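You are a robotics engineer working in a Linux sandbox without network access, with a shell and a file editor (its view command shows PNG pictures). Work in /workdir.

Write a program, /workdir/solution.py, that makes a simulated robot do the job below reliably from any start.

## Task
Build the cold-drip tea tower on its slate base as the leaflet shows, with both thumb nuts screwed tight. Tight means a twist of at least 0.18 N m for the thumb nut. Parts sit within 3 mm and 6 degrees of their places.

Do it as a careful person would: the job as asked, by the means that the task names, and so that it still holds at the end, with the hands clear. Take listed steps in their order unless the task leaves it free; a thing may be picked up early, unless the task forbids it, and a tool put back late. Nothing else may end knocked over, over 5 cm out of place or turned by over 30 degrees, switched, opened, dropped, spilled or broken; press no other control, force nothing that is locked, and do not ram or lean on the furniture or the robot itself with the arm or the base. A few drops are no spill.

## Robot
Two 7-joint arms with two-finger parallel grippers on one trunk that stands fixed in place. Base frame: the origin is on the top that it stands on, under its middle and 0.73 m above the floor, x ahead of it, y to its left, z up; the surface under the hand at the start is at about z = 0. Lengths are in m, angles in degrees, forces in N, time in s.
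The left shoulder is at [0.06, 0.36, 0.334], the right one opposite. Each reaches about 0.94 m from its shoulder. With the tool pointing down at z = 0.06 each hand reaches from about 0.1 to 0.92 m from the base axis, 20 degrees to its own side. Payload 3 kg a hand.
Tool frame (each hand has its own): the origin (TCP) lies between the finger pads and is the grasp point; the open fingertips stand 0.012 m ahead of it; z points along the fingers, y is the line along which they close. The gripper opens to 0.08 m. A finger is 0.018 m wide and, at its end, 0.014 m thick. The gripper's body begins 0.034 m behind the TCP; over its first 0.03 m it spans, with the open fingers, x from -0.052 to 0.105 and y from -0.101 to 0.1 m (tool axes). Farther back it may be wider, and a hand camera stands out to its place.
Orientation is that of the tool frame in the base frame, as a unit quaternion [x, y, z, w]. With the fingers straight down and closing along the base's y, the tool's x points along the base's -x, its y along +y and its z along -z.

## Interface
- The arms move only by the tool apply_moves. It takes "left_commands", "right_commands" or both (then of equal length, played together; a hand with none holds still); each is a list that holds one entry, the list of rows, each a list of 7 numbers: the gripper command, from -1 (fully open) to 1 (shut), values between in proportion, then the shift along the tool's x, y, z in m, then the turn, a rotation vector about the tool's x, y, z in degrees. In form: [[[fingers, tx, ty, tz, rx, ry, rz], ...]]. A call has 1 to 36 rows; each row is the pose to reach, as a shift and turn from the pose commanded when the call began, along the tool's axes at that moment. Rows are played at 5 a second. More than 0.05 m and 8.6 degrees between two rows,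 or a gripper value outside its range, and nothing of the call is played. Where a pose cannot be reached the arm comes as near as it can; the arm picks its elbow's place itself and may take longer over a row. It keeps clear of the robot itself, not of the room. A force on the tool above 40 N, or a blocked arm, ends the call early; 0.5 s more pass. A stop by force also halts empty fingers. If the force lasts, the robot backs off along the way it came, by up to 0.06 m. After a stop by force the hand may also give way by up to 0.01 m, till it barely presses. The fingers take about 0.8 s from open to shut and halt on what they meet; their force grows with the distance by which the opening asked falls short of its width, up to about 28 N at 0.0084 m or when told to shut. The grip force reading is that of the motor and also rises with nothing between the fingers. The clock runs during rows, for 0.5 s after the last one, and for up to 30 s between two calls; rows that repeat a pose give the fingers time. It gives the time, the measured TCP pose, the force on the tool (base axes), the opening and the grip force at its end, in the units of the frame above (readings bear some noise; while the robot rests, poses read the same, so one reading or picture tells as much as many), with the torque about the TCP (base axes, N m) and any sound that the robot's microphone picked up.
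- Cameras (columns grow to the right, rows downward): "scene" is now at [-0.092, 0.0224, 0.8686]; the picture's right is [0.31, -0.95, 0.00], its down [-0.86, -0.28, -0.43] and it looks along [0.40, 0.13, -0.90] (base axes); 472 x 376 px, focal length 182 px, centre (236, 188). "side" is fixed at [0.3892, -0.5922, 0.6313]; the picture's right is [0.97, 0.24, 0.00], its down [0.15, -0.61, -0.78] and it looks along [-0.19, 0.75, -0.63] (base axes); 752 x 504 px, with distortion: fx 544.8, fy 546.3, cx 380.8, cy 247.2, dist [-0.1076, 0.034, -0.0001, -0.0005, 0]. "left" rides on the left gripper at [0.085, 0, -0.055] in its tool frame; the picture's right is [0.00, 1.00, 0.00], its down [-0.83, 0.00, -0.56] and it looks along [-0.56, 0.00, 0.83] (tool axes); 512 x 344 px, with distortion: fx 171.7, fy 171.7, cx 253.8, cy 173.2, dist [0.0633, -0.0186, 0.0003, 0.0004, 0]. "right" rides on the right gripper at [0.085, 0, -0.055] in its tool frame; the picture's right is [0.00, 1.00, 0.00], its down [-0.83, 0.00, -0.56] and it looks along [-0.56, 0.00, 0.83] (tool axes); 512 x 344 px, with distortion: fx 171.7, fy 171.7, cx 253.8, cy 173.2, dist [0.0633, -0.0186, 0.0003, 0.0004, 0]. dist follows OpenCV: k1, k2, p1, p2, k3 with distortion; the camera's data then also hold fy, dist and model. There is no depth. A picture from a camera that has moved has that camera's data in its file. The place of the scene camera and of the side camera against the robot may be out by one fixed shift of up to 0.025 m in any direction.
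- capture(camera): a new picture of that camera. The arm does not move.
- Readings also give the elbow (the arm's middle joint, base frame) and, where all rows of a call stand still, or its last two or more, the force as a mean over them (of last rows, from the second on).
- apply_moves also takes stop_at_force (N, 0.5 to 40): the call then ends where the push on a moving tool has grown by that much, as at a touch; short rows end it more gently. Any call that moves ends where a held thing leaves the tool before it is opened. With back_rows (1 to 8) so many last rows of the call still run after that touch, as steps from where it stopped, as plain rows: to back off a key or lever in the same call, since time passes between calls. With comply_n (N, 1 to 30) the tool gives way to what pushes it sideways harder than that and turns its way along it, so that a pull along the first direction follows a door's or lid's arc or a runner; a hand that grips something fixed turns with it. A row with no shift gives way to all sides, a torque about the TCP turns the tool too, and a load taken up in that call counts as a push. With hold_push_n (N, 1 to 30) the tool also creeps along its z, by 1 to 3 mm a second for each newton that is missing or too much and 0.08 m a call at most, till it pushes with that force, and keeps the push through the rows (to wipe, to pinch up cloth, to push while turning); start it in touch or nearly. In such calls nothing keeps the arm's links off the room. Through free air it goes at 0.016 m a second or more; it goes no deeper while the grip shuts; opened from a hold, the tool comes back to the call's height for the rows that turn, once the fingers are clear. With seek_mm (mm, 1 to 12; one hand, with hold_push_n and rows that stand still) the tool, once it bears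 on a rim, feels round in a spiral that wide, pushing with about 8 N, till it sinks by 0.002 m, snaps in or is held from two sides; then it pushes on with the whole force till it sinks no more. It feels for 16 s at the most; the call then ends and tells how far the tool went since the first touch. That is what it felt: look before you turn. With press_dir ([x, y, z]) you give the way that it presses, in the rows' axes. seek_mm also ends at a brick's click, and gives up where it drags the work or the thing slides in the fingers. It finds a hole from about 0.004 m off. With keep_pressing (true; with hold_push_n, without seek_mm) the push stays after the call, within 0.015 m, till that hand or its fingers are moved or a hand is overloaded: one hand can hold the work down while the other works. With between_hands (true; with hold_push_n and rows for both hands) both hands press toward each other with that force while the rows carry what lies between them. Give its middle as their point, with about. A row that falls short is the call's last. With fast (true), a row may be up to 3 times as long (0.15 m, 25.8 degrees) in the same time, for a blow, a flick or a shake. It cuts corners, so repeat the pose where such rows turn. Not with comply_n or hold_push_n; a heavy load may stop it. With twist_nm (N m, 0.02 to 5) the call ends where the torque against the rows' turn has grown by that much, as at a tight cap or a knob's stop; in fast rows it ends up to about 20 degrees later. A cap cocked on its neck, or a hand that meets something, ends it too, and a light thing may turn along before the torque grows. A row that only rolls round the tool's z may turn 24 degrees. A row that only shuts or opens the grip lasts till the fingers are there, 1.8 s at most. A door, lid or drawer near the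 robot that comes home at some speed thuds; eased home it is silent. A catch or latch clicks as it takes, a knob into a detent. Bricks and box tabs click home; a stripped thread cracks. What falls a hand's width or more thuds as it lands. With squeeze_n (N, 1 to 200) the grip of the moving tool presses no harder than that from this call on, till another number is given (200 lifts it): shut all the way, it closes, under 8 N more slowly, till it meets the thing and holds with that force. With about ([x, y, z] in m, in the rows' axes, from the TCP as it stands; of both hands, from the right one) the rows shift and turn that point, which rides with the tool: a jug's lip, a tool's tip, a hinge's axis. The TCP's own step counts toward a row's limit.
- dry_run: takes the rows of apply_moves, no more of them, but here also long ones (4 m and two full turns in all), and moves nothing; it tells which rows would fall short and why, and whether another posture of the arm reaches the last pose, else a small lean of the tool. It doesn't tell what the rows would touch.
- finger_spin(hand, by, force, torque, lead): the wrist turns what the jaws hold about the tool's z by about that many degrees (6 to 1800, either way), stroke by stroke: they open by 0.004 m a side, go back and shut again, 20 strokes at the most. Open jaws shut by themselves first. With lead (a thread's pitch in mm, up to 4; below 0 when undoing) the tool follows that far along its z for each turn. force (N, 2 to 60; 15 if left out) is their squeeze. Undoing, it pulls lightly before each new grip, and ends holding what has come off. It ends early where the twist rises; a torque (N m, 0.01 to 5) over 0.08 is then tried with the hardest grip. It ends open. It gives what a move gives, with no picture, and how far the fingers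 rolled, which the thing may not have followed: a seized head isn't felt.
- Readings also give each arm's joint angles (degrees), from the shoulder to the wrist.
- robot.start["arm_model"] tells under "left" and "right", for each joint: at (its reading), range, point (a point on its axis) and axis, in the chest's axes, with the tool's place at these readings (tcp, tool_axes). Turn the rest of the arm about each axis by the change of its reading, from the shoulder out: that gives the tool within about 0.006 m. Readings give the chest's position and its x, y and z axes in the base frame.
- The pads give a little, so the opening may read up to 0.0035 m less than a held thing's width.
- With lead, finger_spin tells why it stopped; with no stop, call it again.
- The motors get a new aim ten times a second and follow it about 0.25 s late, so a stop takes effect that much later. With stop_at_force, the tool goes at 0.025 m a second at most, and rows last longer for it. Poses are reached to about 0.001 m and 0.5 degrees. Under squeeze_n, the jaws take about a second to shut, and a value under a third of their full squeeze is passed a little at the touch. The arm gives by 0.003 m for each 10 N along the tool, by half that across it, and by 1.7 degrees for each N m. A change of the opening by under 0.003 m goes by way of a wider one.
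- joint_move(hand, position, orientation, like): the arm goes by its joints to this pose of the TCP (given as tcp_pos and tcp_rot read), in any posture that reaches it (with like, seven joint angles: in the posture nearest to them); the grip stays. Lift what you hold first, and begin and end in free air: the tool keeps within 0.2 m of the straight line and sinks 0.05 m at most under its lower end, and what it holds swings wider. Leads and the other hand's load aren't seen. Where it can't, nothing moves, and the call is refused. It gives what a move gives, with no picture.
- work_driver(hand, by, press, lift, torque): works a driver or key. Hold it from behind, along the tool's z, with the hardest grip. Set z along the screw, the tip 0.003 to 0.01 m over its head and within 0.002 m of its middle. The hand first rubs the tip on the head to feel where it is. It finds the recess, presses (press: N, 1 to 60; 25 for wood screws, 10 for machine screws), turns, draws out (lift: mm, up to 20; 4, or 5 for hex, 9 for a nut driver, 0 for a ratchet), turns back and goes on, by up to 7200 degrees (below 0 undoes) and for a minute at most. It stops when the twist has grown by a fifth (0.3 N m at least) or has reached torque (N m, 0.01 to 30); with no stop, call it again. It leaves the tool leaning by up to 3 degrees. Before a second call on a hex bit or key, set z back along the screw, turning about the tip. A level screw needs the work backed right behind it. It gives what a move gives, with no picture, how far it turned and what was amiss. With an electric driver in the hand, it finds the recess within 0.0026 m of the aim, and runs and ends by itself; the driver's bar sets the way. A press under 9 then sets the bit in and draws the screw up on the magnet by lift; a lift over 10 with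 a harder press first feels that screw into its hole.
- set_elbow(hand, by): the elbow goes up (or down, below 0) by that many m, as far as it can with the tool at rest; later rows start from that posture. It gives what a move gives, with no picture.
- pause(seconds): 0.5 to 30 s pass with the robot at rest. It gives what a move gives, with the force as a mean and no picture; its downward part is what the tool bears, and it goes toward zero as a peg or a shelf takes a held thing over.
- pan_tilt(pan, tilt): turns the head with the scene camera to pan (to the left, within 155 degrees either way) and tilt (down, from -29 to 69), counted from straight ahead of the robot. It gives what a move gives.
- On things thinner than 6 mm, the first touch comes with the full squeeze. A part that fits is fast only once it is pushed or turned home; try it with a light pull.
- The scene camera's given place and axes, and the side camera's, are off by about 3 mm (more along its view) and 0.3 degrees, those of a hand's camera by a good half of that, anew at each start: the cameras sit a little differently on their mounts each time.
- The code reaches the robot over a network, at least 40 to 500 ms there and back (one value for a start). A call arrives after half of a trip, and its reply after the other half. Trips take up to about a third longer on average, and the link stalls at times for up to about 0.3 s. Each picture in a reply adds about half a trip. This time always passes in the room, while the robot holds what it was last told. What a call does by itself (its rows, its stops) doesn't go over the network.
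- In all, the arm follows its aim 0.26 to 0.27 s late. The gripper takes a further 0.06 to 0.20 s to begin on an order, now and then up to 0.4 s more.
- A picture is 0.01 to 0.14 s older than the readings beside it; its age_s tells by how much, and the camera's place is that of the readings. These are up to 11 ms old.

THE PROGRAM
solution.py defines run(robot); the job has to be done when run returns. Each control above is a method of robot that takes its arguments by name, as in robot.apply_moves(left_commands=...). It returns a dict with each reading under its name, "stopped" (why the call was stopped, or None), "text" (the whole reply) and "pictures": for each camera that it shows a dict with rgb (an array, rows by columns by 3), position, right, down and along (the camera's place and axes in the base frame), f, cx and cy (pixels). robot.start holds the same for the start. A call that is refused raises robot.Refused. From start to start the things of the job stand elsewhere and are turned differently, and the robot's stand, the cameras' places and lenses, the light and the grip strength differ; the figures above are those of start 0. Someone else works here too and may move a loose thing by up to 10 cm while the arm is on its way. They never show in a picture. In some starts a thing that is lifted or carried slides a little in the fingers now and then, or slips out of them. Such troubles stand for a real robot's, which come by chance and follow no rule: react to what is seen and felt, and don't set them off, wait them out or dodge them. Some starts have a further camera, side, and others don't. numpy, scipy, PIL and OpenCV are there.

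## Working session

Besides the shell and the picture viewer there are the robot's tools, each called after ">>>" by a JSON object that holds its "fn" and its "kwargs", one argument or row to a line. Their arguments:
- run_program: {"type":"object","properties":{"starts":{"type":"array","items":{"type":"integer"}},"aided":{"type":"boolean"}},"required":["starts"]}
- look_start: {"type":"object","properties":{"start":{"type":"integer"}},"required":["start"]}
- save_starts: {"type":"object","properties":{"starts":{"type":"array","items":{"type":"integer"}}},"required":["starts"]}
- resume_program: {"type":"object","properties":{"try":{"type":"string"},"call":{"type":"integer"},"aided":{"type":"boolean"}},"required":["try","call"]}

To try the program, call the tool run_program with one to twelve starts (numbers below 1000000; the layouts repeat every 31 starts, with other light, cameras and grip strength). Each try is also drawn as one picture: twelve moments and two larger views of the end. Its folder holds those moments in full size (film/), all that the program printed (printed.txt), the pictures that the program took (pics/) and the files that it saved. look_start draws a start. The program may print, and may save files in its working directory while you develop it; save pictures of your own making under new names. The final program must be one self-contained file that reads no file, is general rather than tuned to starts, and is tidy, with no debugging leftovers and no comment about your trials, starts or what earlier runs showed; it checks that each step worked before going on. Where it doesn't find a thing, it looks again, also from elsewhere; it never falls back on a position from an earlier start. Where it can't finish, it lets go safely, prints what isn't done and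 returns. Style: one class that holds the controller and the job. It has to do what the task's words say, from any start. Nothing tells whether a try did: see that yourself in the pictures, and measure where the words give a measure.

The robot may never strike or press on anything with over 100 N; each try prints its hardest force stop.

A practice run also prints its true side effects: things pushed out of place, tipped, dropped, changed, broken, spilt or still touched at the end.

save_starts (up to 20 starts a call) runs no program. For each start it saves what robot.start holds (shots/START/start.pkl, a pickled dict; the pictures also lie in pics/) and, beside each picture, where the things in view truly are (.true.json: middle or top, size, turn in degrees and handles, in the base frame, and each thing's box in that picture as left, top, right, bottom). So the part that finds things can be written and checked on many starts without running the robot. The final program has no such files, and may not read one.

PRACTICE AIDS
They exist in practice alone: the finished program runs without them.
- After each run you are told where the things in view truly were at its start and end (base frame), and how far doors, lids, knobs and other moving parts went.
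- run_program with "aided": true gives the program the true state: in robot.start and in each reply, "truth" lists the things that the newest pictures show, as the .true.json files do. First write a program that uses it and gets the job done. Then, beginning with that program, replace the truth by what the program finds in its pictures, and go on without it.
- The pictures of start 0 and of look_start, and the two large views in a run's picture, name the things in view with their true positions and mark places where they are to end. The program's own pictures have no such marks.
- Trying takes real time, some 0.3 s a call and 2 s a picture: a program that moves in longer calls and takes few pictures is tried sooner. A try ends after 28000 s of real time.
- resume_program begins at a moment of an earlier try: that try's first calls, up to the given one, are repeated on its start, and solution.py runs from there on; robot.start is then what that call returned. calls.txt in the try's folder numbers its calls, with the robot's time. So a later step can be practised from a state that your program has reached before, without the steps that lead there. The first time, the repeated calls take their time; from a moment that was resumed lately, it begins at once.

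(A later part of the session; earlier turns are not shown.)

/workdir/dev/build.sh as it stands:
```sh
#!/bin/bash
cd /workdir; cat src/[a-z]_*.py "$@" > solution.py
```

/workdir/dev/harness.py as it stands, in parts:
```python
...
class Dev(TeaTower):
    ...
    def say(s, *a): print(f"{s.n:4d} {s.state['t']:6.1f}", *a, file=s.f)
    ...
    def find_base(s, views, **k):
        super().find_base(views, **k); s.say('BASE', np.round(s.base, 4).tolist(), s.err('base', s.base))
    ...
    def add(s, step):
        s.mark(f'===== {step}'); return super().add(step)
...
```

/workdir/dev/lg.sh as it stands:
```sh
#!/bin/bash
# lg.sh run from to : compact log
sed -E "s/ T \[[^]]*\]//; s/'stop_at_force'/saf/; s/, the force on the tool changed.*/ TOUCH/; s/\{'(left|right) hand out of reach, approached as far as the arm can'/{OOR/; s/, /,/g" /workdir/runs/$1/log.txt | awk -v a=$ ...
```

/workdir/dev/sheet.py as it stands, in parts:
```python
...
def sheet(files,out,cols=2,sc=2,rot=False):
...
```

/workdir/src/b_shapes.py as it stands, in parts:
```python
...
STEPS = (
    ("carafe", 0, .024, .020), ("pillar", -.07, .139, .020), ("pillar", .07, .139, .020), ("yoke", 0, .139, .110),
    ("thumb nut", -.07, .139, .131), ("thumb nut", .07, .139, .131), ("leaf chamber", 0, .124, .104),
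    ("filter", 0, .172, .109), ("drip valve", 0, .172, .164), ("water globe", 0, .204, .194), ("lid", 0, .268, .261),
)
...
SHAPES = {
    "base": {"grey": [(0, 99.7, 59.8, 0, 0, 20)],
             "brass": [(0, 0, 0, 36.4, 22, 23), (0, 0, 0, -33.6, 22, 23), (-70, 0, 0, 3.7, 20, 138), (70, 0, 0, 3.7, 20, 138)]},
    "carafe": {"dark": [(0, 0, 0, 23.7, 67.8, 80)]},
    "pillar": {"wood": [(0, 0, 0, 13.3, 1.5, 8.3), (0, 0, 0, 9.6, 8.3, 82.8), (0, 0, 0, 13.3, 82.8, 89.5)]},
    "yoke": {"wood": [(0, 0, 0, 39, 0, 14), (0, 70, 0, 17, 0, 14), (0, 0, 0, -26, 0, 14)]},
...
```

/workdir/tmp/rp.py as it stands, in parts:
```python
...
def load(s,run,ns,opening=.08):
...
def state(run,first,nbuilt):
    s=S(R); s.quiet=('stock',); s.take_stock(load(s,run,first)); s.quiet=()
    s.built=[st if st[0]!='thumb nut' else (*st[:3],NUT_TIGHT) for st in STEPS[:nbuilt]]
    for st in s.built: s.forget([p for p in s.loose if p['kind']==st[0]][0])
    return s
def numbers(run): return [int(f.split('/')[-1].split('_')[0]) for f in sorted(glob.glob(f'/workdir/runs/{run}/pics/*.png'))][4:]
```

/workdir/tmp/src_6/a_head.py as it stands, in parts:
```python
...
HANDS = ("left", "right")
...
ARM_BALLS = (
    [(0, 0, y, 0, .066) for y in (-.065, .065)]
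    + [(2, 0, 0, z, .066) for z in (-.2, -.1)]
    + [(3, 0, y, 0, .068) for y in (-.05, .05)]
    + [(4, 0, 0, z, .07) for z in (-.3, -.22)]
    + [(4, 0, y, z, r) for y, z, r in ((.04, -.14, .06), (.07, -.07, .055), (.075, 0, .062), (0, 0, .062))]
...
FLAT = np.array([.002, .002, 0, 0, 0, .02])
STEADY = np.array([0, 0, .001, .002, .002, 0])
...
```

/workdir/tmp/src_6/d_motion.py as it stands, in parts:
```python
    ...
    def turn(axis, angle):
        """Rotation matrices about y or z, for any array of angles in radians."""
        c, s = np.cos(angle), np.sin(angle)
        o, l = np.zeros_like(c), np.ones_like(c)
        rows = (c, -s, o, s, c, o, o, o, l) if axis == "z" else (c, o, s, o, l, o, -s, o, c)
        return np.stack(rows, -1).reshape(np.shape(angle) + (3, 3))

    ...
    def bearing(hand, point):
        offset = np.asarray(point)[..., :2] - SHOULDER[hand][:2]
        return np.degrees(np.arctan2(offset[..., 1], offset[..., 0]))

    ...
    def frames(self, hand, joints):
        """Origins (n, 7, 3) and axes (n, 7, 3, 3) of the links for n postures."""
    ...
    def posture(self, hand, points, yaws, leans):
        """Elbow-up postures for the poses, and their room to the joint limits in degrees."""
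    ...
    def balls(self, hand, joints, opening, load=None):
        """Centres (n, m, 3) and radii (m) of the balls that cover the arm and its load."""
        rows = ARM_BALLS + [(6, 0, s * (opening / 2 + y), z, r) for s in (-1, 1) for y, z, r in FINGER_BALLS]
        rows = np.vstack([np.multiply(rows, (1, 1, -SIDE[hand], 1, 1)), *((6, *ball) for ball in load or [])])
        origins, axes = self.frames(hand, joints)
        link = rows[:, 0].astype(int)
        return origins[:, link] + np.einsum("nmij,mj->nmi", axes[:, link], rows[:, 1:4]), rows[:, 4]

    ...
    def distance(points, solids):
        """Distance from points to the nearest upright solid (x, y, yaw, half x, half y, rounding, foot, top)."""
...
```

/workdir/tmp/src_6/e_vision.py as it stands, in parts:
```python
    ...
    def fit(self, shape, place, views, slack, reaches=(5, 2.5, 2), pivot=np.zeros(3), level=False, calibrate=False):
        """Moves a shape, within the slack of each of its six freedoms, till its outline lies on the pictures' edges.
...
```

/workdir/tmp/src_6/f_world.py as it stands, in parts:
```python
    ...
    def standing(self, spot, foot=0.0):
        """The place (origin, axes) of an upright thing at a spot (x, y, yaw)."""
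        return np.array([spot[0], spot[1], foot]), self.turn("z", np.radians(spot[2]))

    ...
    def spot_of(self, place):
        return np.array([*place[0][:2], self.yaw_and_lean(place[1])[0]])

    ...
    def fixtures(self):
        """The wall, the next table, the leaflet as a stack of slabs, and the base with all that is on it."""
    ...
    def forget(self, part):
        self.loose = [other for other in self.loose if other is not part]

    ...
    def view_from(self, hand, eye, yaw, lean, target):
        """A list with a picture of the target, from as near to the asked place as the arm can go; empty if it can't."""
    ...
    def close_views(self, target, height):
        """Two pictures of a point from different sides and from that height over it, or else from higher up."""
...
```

```bash
cd /workdir && python3 - <<'P'
import cv2,numpy as np,glob
def g(run,n): return cv2.imread(glob.glob(f'runs/{run}/pics/{n:03d}_*.png')[0])
a=cv2.resize(g('046_start1019',572)[143:229,345:473],(512,344),interpolation=cv2.INTER_CUBIC)
cv2.imwrite('tmp/sheet.png',np.vstack([np.hstack([a,g('046_start1019',536),g('046_start1019',541)]),np.hstack([g('046_start1019',552),g('046_start1022',83),g('046_start1022',93)])]))
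P
ls runs/046_start1019/film; cat dev/m_right2.py dev/m_drop4.py; sed -n 1,60p tmp/fall5.py
```

```text
00_0s.png
01_62s.png
02_123s.png
03_178s.png
04_287s.png
05_463s.png
06_724s.png
07_957s.png
08_1183s.png
09_1388s.png
10_1721s.png
11_2111s.png
class Main(Dev):
    def main(s):
        s.loose=[]; s.upset=set(M_UPSET); s.take_bearings()
        for kind in M_UPSET:
            for _ in range(7):
                try:
                    s.mark(kind)
                    if s.missing(kind): s.take_bearings()
                    part=[p for p in s.loose if p['kind']==kind][0]
                    if part['unsure']: s.examine(part)
                    if not part['tilt']: break
                    plan=s.plan_relay(part,HANDS)[1]
                    if plan is None: part,plan=s.make_room(part)
                    s.note('plan',None,part,plan)
                    if s.pick(part,plan): s.set_down(plan['relay'])
                except RuntimeError as e:
                    s.say('SETBACK',e); s.take_bearings()
        s.withdraw()
M_UPSET=['drip valve','leaf chamber','lid']
class Main(Dev):
    def drop(s, part, rng):
        kind = part['kind']
        for _ in range(2):
            best = None
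            for h in HANDS:
                S = s.surroundings(h, part)
                for lean in (-25, -15, 0):
                    hold = s.holds(kind, lean)[0]
                    m, y = s.stance(h, hold, lean, part['spot'], (0, LIFT), S)
                    if best is None or m > best[0] + .25: best = (m, dict(hand=h, lean=lean, hold=hold, pick_yaw=y, put_yaw=0, relay=None))
            if best[0] < .3: raise RuntimeError('no room')
            plan = best[1]; h = plan['hand']
            if s.pick(part, plan): break
        S = s.surroundings(h, part)
        spots = np.stack(np.meshgrid(np.arange(.2, .47, .02), np.arange(-.27, .45, .02), 0.0), -1).reshape(-1, 3)
        space = s.distance(spots + .01 * UP, S); lean = 88.0; z = float(rng.choice([.07, .09])); go = None
        for i in np.argsort(-space)[:60]:
            m, y = s.stance(h, (np.zeros(3), ALL_ROUND, .06), lean, spots[i], (z, .22), S)
            if m > .5: go = spots[i], y; break
        if go is None: raise RuntimeError('no spot')
        s.travel(h, go[0] + .22 * UP, go[1], lean); s.slide(h, go[0] + z * UP); s.release(h); s.grip(h, .08); s.say('DROP', kind, lean - plan['lean'], z, s.state.get('heard')); s.rise(h, .25 - z)
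        s.view_from(h, go[0] + (-.03, 0, .35), s.bearing(h, go[0]), 20, go[0]); t = s.true(kind, go[0])
        if t is None: return True
        s.say('LANDED', t['name'], t['centre'], t['tilt']); part['spot'] = np.array(t['centre']) * (1, 1, 0)
        return t['tilt'] > 3
    def right(s, kind):
        for _ in range(7):
            try:
                if s.missing(kind): s.take_bearings()
                if s.missing(kind): return
                part = [p for p in s.loose if p['kind'] == kind][-1]
                if part['unsure']: s.examine(part)
                if not part['tilt']: return
                plan = s.plan_relay(part, HANDS)[1]
                if plan is None: part, plan = s.make_room(part)
                s.note('plan', None, part, plan)
                if s.pick(part, plan): s.set_down(plan['relay'])
            except RuntimeError as e:
                s.say('SETBACK', e); s.take_bearings()
    def main(s):
        s.take_bearings()
        rng = np.random.default_rng(int(abs(s.base[0]) * 1e4))
        for kind in ('thumb nut', 'thumb nut'):
            for rep in range(4):
                part = [p for p in s.loose if p['kind'] == kind]
                if not part: break
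                try: fell = s.drop(part[0], rng)
                except RuntimeError as e:
                    s.say('SKIP', kind, e); s.take_bearings(); continue
                if fell:
                    s.forget(part[0]); s.upset.add(kind); s.right(kind); break
import sys; sys.path[:0]=['dev','tmp']
from vis import *
from plan import setup
def case(rng,kinds):
    n=int(rng.integers(31)); T=setup(n); k=int(rng.choice([i for i,s in enumerate(M.STEPS) if s[0] in kinds]))
    for step in M.STEPS[:k+1]:
        ps=[p for p in T.loose if p['kind']==step[0]]
        if not ps: return None
        part=min(ps,key=lambda p:np.linalg.norm(p['spot'][:2]-T.seat(step[1])[:2]))
        if step is not M.STEPS[k]: T.forget(part); T.built.append(step)
    kind=part['kind']; tilts=[t for t in M.RESTS[kind] if t!=62]; tilt=int(rng.choice(tilts))
    for _ in range(50):
        p=part['spot']+rng.uniform(0,1)**2*(T.seat(step[1])-part['spot'])+rng.normal(0,.05,3)
        if T.distance(np.array([*p[:2],.01]),T.taken(part))>M.PARTS[kind][:2].max()*.6+.005 and 0<p[0]<.7 and abs(p[1])<.58: break
    else: return None
    part.update(spot=np.array([*p[:2],rng.uniform(0,360)]),tilt=tilt)
    return n,T,part,step
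def solve(T,part,step):
    out=''
    for _ in range(7):
        try:
            p=T.plan(part,step); it=part
            if p is None: it,p=T.make_room(part); out+='room'
        except RuntimeError as e: return False,out
        out+=f"{p['hand'][0]}{p['lean']}"
        if not p['relay']: return True,out
        r=p['relay']; it.update(spot=r['spot'],tilt=0 if r['tilt']==62 else r['tilt']); out+=f">{r['tilt']} "
    return False,out
if __name__=='__main__':
    rng=np.random.default_rng(int(sys.argv[1])); ok=0; N=int(sys.argv[2]); i=0
    while i<N:
        c=case(rng,sys.argv[3:])
        if not c: continue
        i+=1; n,T,part,step=c; d=f"{i} {n} {part['kind']} {part['tilt']} {part['spot']}"; t0=time.time()
        best=T.takings(part,part['tilt'])[0][0]; good,out=solve(T,part,step); ok+=good
        if not good or len(out)>24: print(d,'OK' if good else 'FAIL',out,'take %.2f'%best,'%.0fs'%(time.time()-t0),flush=True)
    print(sys.argv[3:],ok,'of',N)
```

View /workdir/tmp/sheet.png

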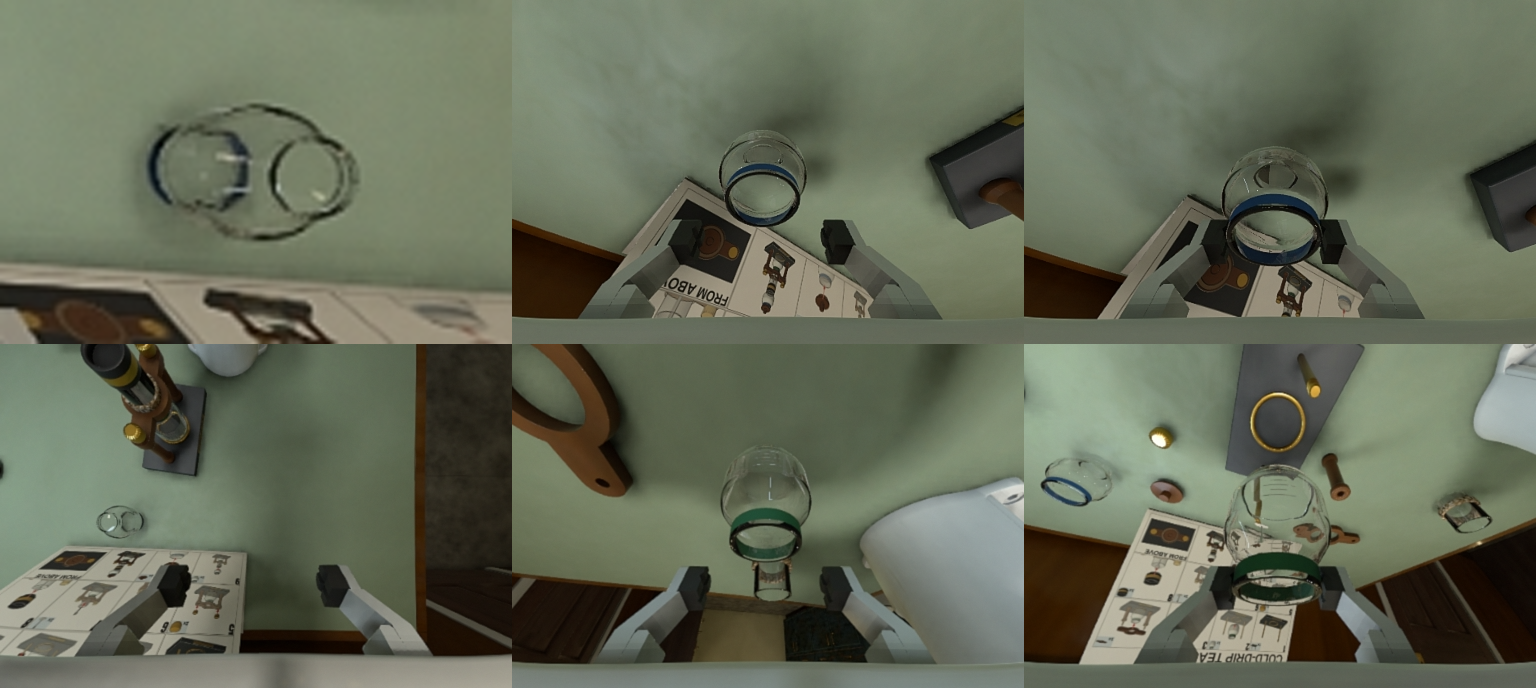

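```bash
cd /workdir && cat >> tmp/rp.py <<'P'
def call_of(run,pic):
    caps=[int(l.split()[0]) for l in open(f'/workdir/runs/{run}/calls.txt') if 'capture' in l]
    return caps[numbers(run).index(pic)]
def save(s,name):
    import base64
    K=('opening','load','mount','leaflet','base','loose','built','held','barred','decoys','upset')
    open(f'/workdir/tmp/{name}.py','w').write(f"STATE = {base64.b64encode(pickle.dumps({k:getattr(s,k) for k in K}))!r}\n")
def cal(s,run):
    n=numbers(run); b,s.built=s.built,[]
    for ns in (n[6:9],n[9:12]):
        v=load(s,run,ns); s.find_base(v); pl,_=s.fit(SHAPES['base'],s.standing(s.base),v,FLAT+STEADY,calibrate=True); s.base=s.spot_of(pl)
    s.built=b
P
cat > tmp/t3.py <<'P'
from rp import *
run='046_start1019'; s=state(run,numbers(run)[:6],9); cal(s,run)
s.forget([p for p in s.loose if p['kind']=='water globe'][0]); s.upset.add('water globe'); save(s,'st1019'); print(call_of(run,575),s.mount)
run='046_start1022'; s=state(run,numbers(run)[:6],4); cal(s,run); save(s,'st1022'); print(call_of(run,198),call_of(run,203),s.mount)
P
(cd tmp && OMP_NUM_THREADS=1 python3 t3.py); cat > dev/m_globe.py <<'P'
class Main(Dev):
    def main(s):
        t = np.array([.479, .13, .02])
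        s.close_views(t, .154); s.close_views(t, .12)
        for h in HANDS: s.view_from(h, t + s.turn('z', np.radians(s.bearing(h, t))) @ (-.14, 0, .12), s.bearing(h, t), 0, t)
P
dev/build.sh dev/harness.py dev/m_globe.py tmp/st1019.py
```

```text
   basemet 0.577
   basemet 0.667
518 {'left': array([ 0.   , -0.001, -0.006, -0.   , -0.001, -0.001]), 'right': array([ 0.002,  0.001,  0.   ,  0.001, -0.   , -0.   ])}
   basemet 0.54
   basemet 0.399
166 170 {'left': array([-0.001, -0.002, -0.002, -0.002,  0.005,  0.001]), 'right': array([ 0.   , -0.001, -0.001, -0.002, -0.   , -0.001])}
```

>>> {"fn": "resume_program", "kwargs": {
  "try": "046_start1019",
  "call": 518,
  "aided": true
}}

```text
start 1019: the program ran to its end; ended at 1416 s after 19 calls; force stops 1, the hardest at 40 N; side effects: none; picture: runs/047_start1019/film.png
truly, at the start (base frame, m): slate base middle [0.264, 0.238, 0.07], turned 172.0 degrees; carafe middle [0.211, 0.5, 0.04], turned -94.0 degrees; pillar middle [0.214, 0.398, 0.045], turned 5.0 degrees; pillar middle [0.466, 0.197, 0.045], turned 65.0 degrees; yoke middle [0.417, 0.438, 0.007], turned -86.0 degrees; leaf chamber middle [0.272, 0.592, 0.034], turned 179.0 degrees; filter middle [0.318, 0.036, 0.039], turned -98.0 degrees; drip valve middle [0.475, -0.053, 0.02], turned 87.0 degrees; water globe middle [0.456, 0.033, 0.037], turned 81.0 degrees; globe lid middle [0.357, -0.193, 0.014], turned -150.0 degrees; thumb nut middle [0.336, 0.429, 0.011], turned -26.0 degrees; thumb nut middle [0.228, 0.037, 0.011], turned 73.0 degrees; leaflet middle [0.64, 0.19, 0.133], turned -93.0 degrees
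truly, at the end (base frame, m): slate base middle [0.262, 0.236, 0.07], turned 172.0 degrees; carafe middle [0.263, 0.237, 0.06], turned -150.0 degrees; pillar middle [0.193, 0.246, 0.065], turned 26.0 degrees; pillar middle [0.332, 0.226, 0.065], turned 7.0 degrees; yoke middle [0.262, 0.236, 0.117], turned 172.0 degrees; leaf chamber middle [0.262, 0.235, 0.138], turned 78.0 degrees; filter middle [0.261, 0.235, 0.148], turned -89.0 degrees; drip valve middle [0.263, 0.235, 0.184], turned -91.0 degrees; water globe middle [0.479, 0.13, 0.037], turned 112.0 degrees; globe lid middle [0.357, -0.193, 0.014], turned -150.0 degrees; thumb nut middle [0.332, 0.227, 0.134], turned -81.0 degrees; thumb nut middle [0.193, 0.246, 0.134], turned -31.0 degrees; leaflet middle [0.64, 0.19, 0.133], turned -93.0 degrees
EXC RuntimeError('the left hand was held up: stopped in row 4 (left hand): the force on the tool passed its limit at 40 N (the readings are from after the stop); the commanded pose is now the measured one')
built 9 cpu 1
```

```bash
cd /workdir && cat > dev/m_one.py <<'P'
class Main(Dev):
    def call(s, c, **a):
        r = super().call(c, **a)
        if r.get('stopped'): s.say('TEXT', r['stopped'])
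        return r
    def main(s):
        s.add(STEPS[len(s.built)])
P
dev/build.sh dev/harness.py dev/m_one.py tmp/st1022.py
```

```text
(no output)
```

>>> {"fn": "resume_program", "kwargs": {
  "try": "046_start1022",
  "call": 166,
  "aided": true
}}

```text
start 1022: the program ran to its end; ended at 378 s after 7 calls; force stops 0; side effects: dt yoke is still touched; picture: runs/048_start1022/film.png
truly, at the start (base frame, m): slate base middle [0.242, 0.077, 0.07], turned 6.0 degrees; carafe middle [0.284, 0.343, 0.04], turned 154.0 degrees; pillar middle [0.261, 0.185, 0.045], turned 38.0 degrees; pillar middle [0.186, -0.068, 0.045], turned 24.0 degrees; yoke middle [0.437, 0.326, 0.007], turned -75.0 degrees; leaf chamber middle [0.227, 0.471, 0.034], turned -82.0 degrees; filter middle [0.48, 0.145, 0.039], turned -142.0 degrees; drip valve middle [0.357, -0.258, 0.02], turned -5.0 degrees; water globe middle [0.458, -0.172, 0.037], turned 88.0 degrees; globe lid middle [0.46, -0.061, 0.014], turned 164.0 degrees; thumb nut middle [0.057, 0.229, 0.011], turned -169.0 degrees; thumb nut middle [0.341, -0.069, 0.011], turned 166.0 degrees; leaflet middle [0.632, 0.11, 0.133], turned -90.0 degrees
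truly, at the end (base frame, m): slate base middle [0.242, 0.077, 0.07], turned 6.0 degrees; carafe middle [0.243, 0.077, 0.06], turned 70.0 degrees; pillar middle [0.312, 0.085, 0.065], turned -25.0 degrees; pillar middle [0.172, 0.069, 0.065], turned -19.0 degrees; yoke middle [0.242, 0.077, 0.118], turned -175.0 degrees; leaf chamber middle [0.227, 0.471, 0.034], turned -82.0 degrees; filter middle [0.48, 0.145, 0.039], turned -142.0 degrees; drip valve middle [0.357, -0.258, 0.02], turned -5.0 degrees; water globe middle [0.458, -0.172, 0.037], turned 88.0 degrees; globe lid middle [0.46, -0.061, 0.014], turned 164.0 degrees; thumb nut middle [0.057, 0.229, 0.011], turned -169.0 degrees; thumb nut middle [0.341, -0.069, 0.011], turned 166.0 degrees
EXC RuntimeError("the thumb nut was in the fingers' way")
built 4 cpu 3
```

```bash
cd /workdir && W=260 dev/lg.sh 048_start1022 0 16; python3 - <<'P'
import pickle,cv2,numpy as np
S=pickle.load(open('runs/047_start1019/shots.pkl','rb')); ims=[cv2.imdecode(s['rgb'],1)[...,::-1] for s in S]
print([t for t in S[0]['truth'] if 'water' in t['name']])
while len(ims)%3: ims.append(ims[0]*0)
cv2.imwrite('tmp/sheet.png',np.vstack([np.hstack(ims[i:i+3]) for i in range(0,len(ims),3)]))
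P
```

```text
   0  362.5 MARK ===== ('thumb nut',-0.07,0.139,0.131)
   0  362.5 PLAN right lean -30 yaws 110.0 None relay [array([ 0.44,-0.36, 0.  ]),0,-30,np.float64(130.0)] at [60.3,230.7] 0
   1  371.0     r 21r  p [59.9,226.8,121.2] [110.1,-29.9] F [0.6,0.4,0.3] w 0.0457 0.1 q [53,28,28,134,-37,-5,3]  
   1  371.0 LEG [0.0613 0.2279 0.1209] 110.0 -30 19 None
   2  371.0 SEEN thumb nut 0.012 0.967 0.8696
   2  371.0 FIND thumb nut True moved [-2.8,-1.5] err [0.5,0.2] z [0.0,0.021] tilt 0
   3  373.5     r 5r  p [57.3,226.2,51.1] [110.3,-29.9] F [-0.6,-0.8,0.2] w 0.0457 0.1 q [69,37,12,130,-35,-15,3]  
   4  373.5 SEEN thumb nut 0.012 0.9007 0.5797
   4  373.5 FIND thumb nut True moved [0.2,-0.4] err [0.7,-0.3] z [0.0,0.021] tilt 0
   5  375.0     r 1r  p [57.6,226.0,51.0] [110.1,-29.9] F [0.5,-0.6,-0.3] w 0.0457 0.1 q [69,37,12,130,-34,-15,3]  
   6  377.7     r 10r {saf: 3} p [56.8,227.4,29.9] [110.3,-30.0] F [-0.3,0.7,0.0] w 0.0457 0.1 q [72,40,9,129,-33,-17,2] stopped in row 10 (right hand): the arm was blocked (hand on something outside); the commanded  {'the right wrist leant on something,up to 
   6  377.7 TEXT stopped in row 10 (right hand): the arm was blocked (hand on something outside); the commanded pose is now the measured one
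   6  377.7 EXC Traceback (most recent call last):
[{'name': 'water globe', 'centre': [0.479, 0.13, 0.037], 'size': [0.072, 0.072, 0.074], 'yaw': 112.0, 'tilt': 180, 'foot_top_z': [0.0, 0.074]}]
```

View /workdir/tmp/sheet.png

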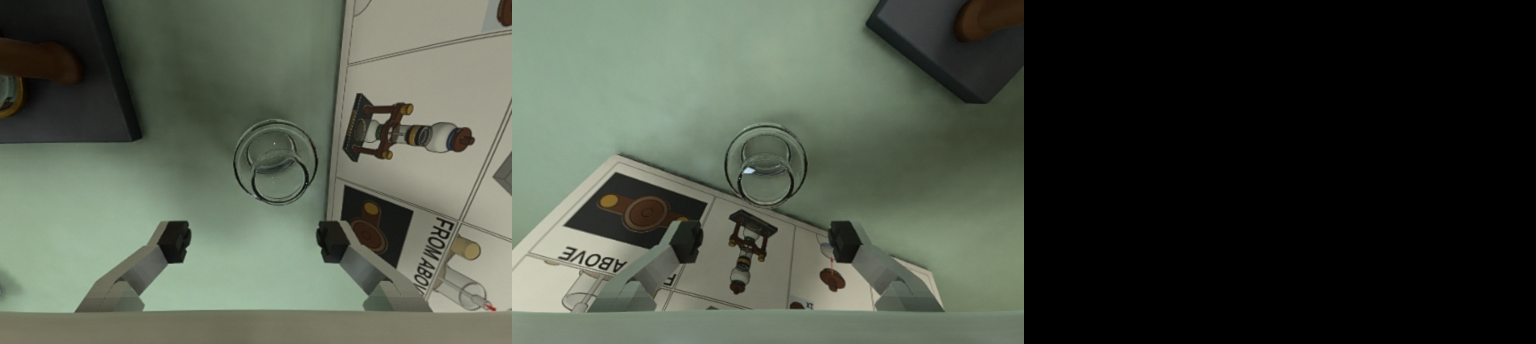

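```bash
cd /workdir && grep -h "leant" runs/0[34]*/log.txt | sed -E 's/.*(q \[[^]]*\]).*\{/\1 {/' | cut -c1-200; W=200 dev/lg.sh 047_start1019 14 20; cat > tmp/t4.py <<'P'
from rp import *
import base64
s=S(R); exec(open('st1022.py').read()); s.__dict__.update(pickle.loads(base64.b64decode(STATE)))
print(s.base)
for q in (np.radians([[72,40,9,129,-33,-17,2]]), s.posture('right',np.array([[.0568,.2274,.0299]]),np.array([110.]),np.array([-30.]))[0], s.posture('right',np.array([[.0613,.2279,.0209]]),np.array([110.]),np.array([-30.]))[0]):
    c,r=s.balls('right',q,.046); d=s.distance(c,s.fixtures())[0]-r; o,a=s.frames('right',q)
    print(np.degrees(q),o[0,6])
    for i in np.argsort(d)[:4]: print(ARM_BALLS[i],c[0,i],d[i])
P
(cd tmp; python3 t4.py); ls runs/048_start1022/film
```

```text
q [71, 40, 10, 129, -33, -17, 2] {'the right wrist leant on something, up to 22 N': '', 'stops so far': 1}
q [72, 40, 9, 129, -33, -17, 2] {'the right wrist leant on something, up to 31 N': '', 'stops so far': 1}
  14 1406.8     l 2r  p [498.0,137.3,104.8] [21.2,10.1] F [-0.2,-0.3,0.1] w 0.0798 0.0 q [25,16,1,134,12,37,36]  
  16 1408.1     l 2r  p [497.6,137.4,125.0] [21.2,10.0] F [-0.7,0.1,0.5] w 0.0798 0.2 q [25,14,0,134,12,40,37]  
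  17 1412.8     l 20r  p [440.1,119.0,124.1] [-78.7,10.1] F [-0.3,0.5,-0.3] w 0.0798 0.1 q [24,9,9,142,-14,38,-34]  
  17 1412.8 LEG [0.4398 0.1193 0.125 ] -78.7635 10 18 None
  18 1414.0     l joint_move  p [440.2,119.5,124.9] [-78.7,10.1] F [0.2,-0.2,0.4] w 0.0798 0.1 q [35,8,-1,142,-11,38,-36]  
  19 1415.7     l 4r  p [443.2,116.8,85.8] [-78.5,9.3] F [0.3,0.0,0.2] w 0.0798 0.0 q [36,14,-2,142,-16,29,-30] stopped in row 4 (left hand): the force on the tool passed its limit at 40 N (the readin
  19 1415.7 EXC Traceback (most recent call last):
[0.241 0.077 6.13 ]
[[ 72.  40.   9. 129. -33. -17.   2.]] [0.062 0.225 0.029]
(4, 0, 0, 0, 0.062) [0.124 0.057 0.165] -0.0097507516671628
(6, 0.094, 0, -0.068, 0.022) [0.101 0.116 0.041] 0.019572497095413213
(5, -0.088, 0, 0.035, 0.058) [0.09  0.144 0.178] 0.050134036515072346
(4, 0, 0.075, 0, 0.062) [0.054 0.03  0.164] 0.05207927934534759
[[ 61.337  42.25   29.665 130.432  17.232 -16.263 -48.159]] [0.057 0.227 0.03 ]
(6, 0.094, 0, -0.068, 0.022) [0.096 0.119 0.042] 0.02338545340865314
(5, -0.088, 0, 0.035, 0.058) [0.086 0.147 0.179] 0.05417390578231187
(6, 0.065, 0, -0.085, 0.012) [0.091 0.135 0.071] 0.056462258109541044
(4, 0, 0, 0, 0.062) [0.048 0.06  0.18 ] 0.0588345923270608
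[[ 60.83   43.873  29.54  129.653  16.68  -16.8   -48.796]] [0.061 0.228 0.021]
(6, 0.094, 0, -0.068, 0.022) [0.101 0.119 0.033] 0.015531420977410976
(6, 0.065, 0, -0.085, 0.012) [0.095 0.135 0.062] 0.04694241237737071
(5, -0.088, 0, 0.035, 0.058) [0.091 0.147 0.17 ] 0.047379194151236405
(4, 0, 0, 0, 0.062) [0.052 0.061 0.171] 0.051693604967610274
00_0s.png
01_25s.png
02_47s.png
03_70s.png
04_95s.png
05_121s.png
06_148s.png
07_191s.png
08_226s.png
09_270s.png
10_321s.png
11_378s.png
```

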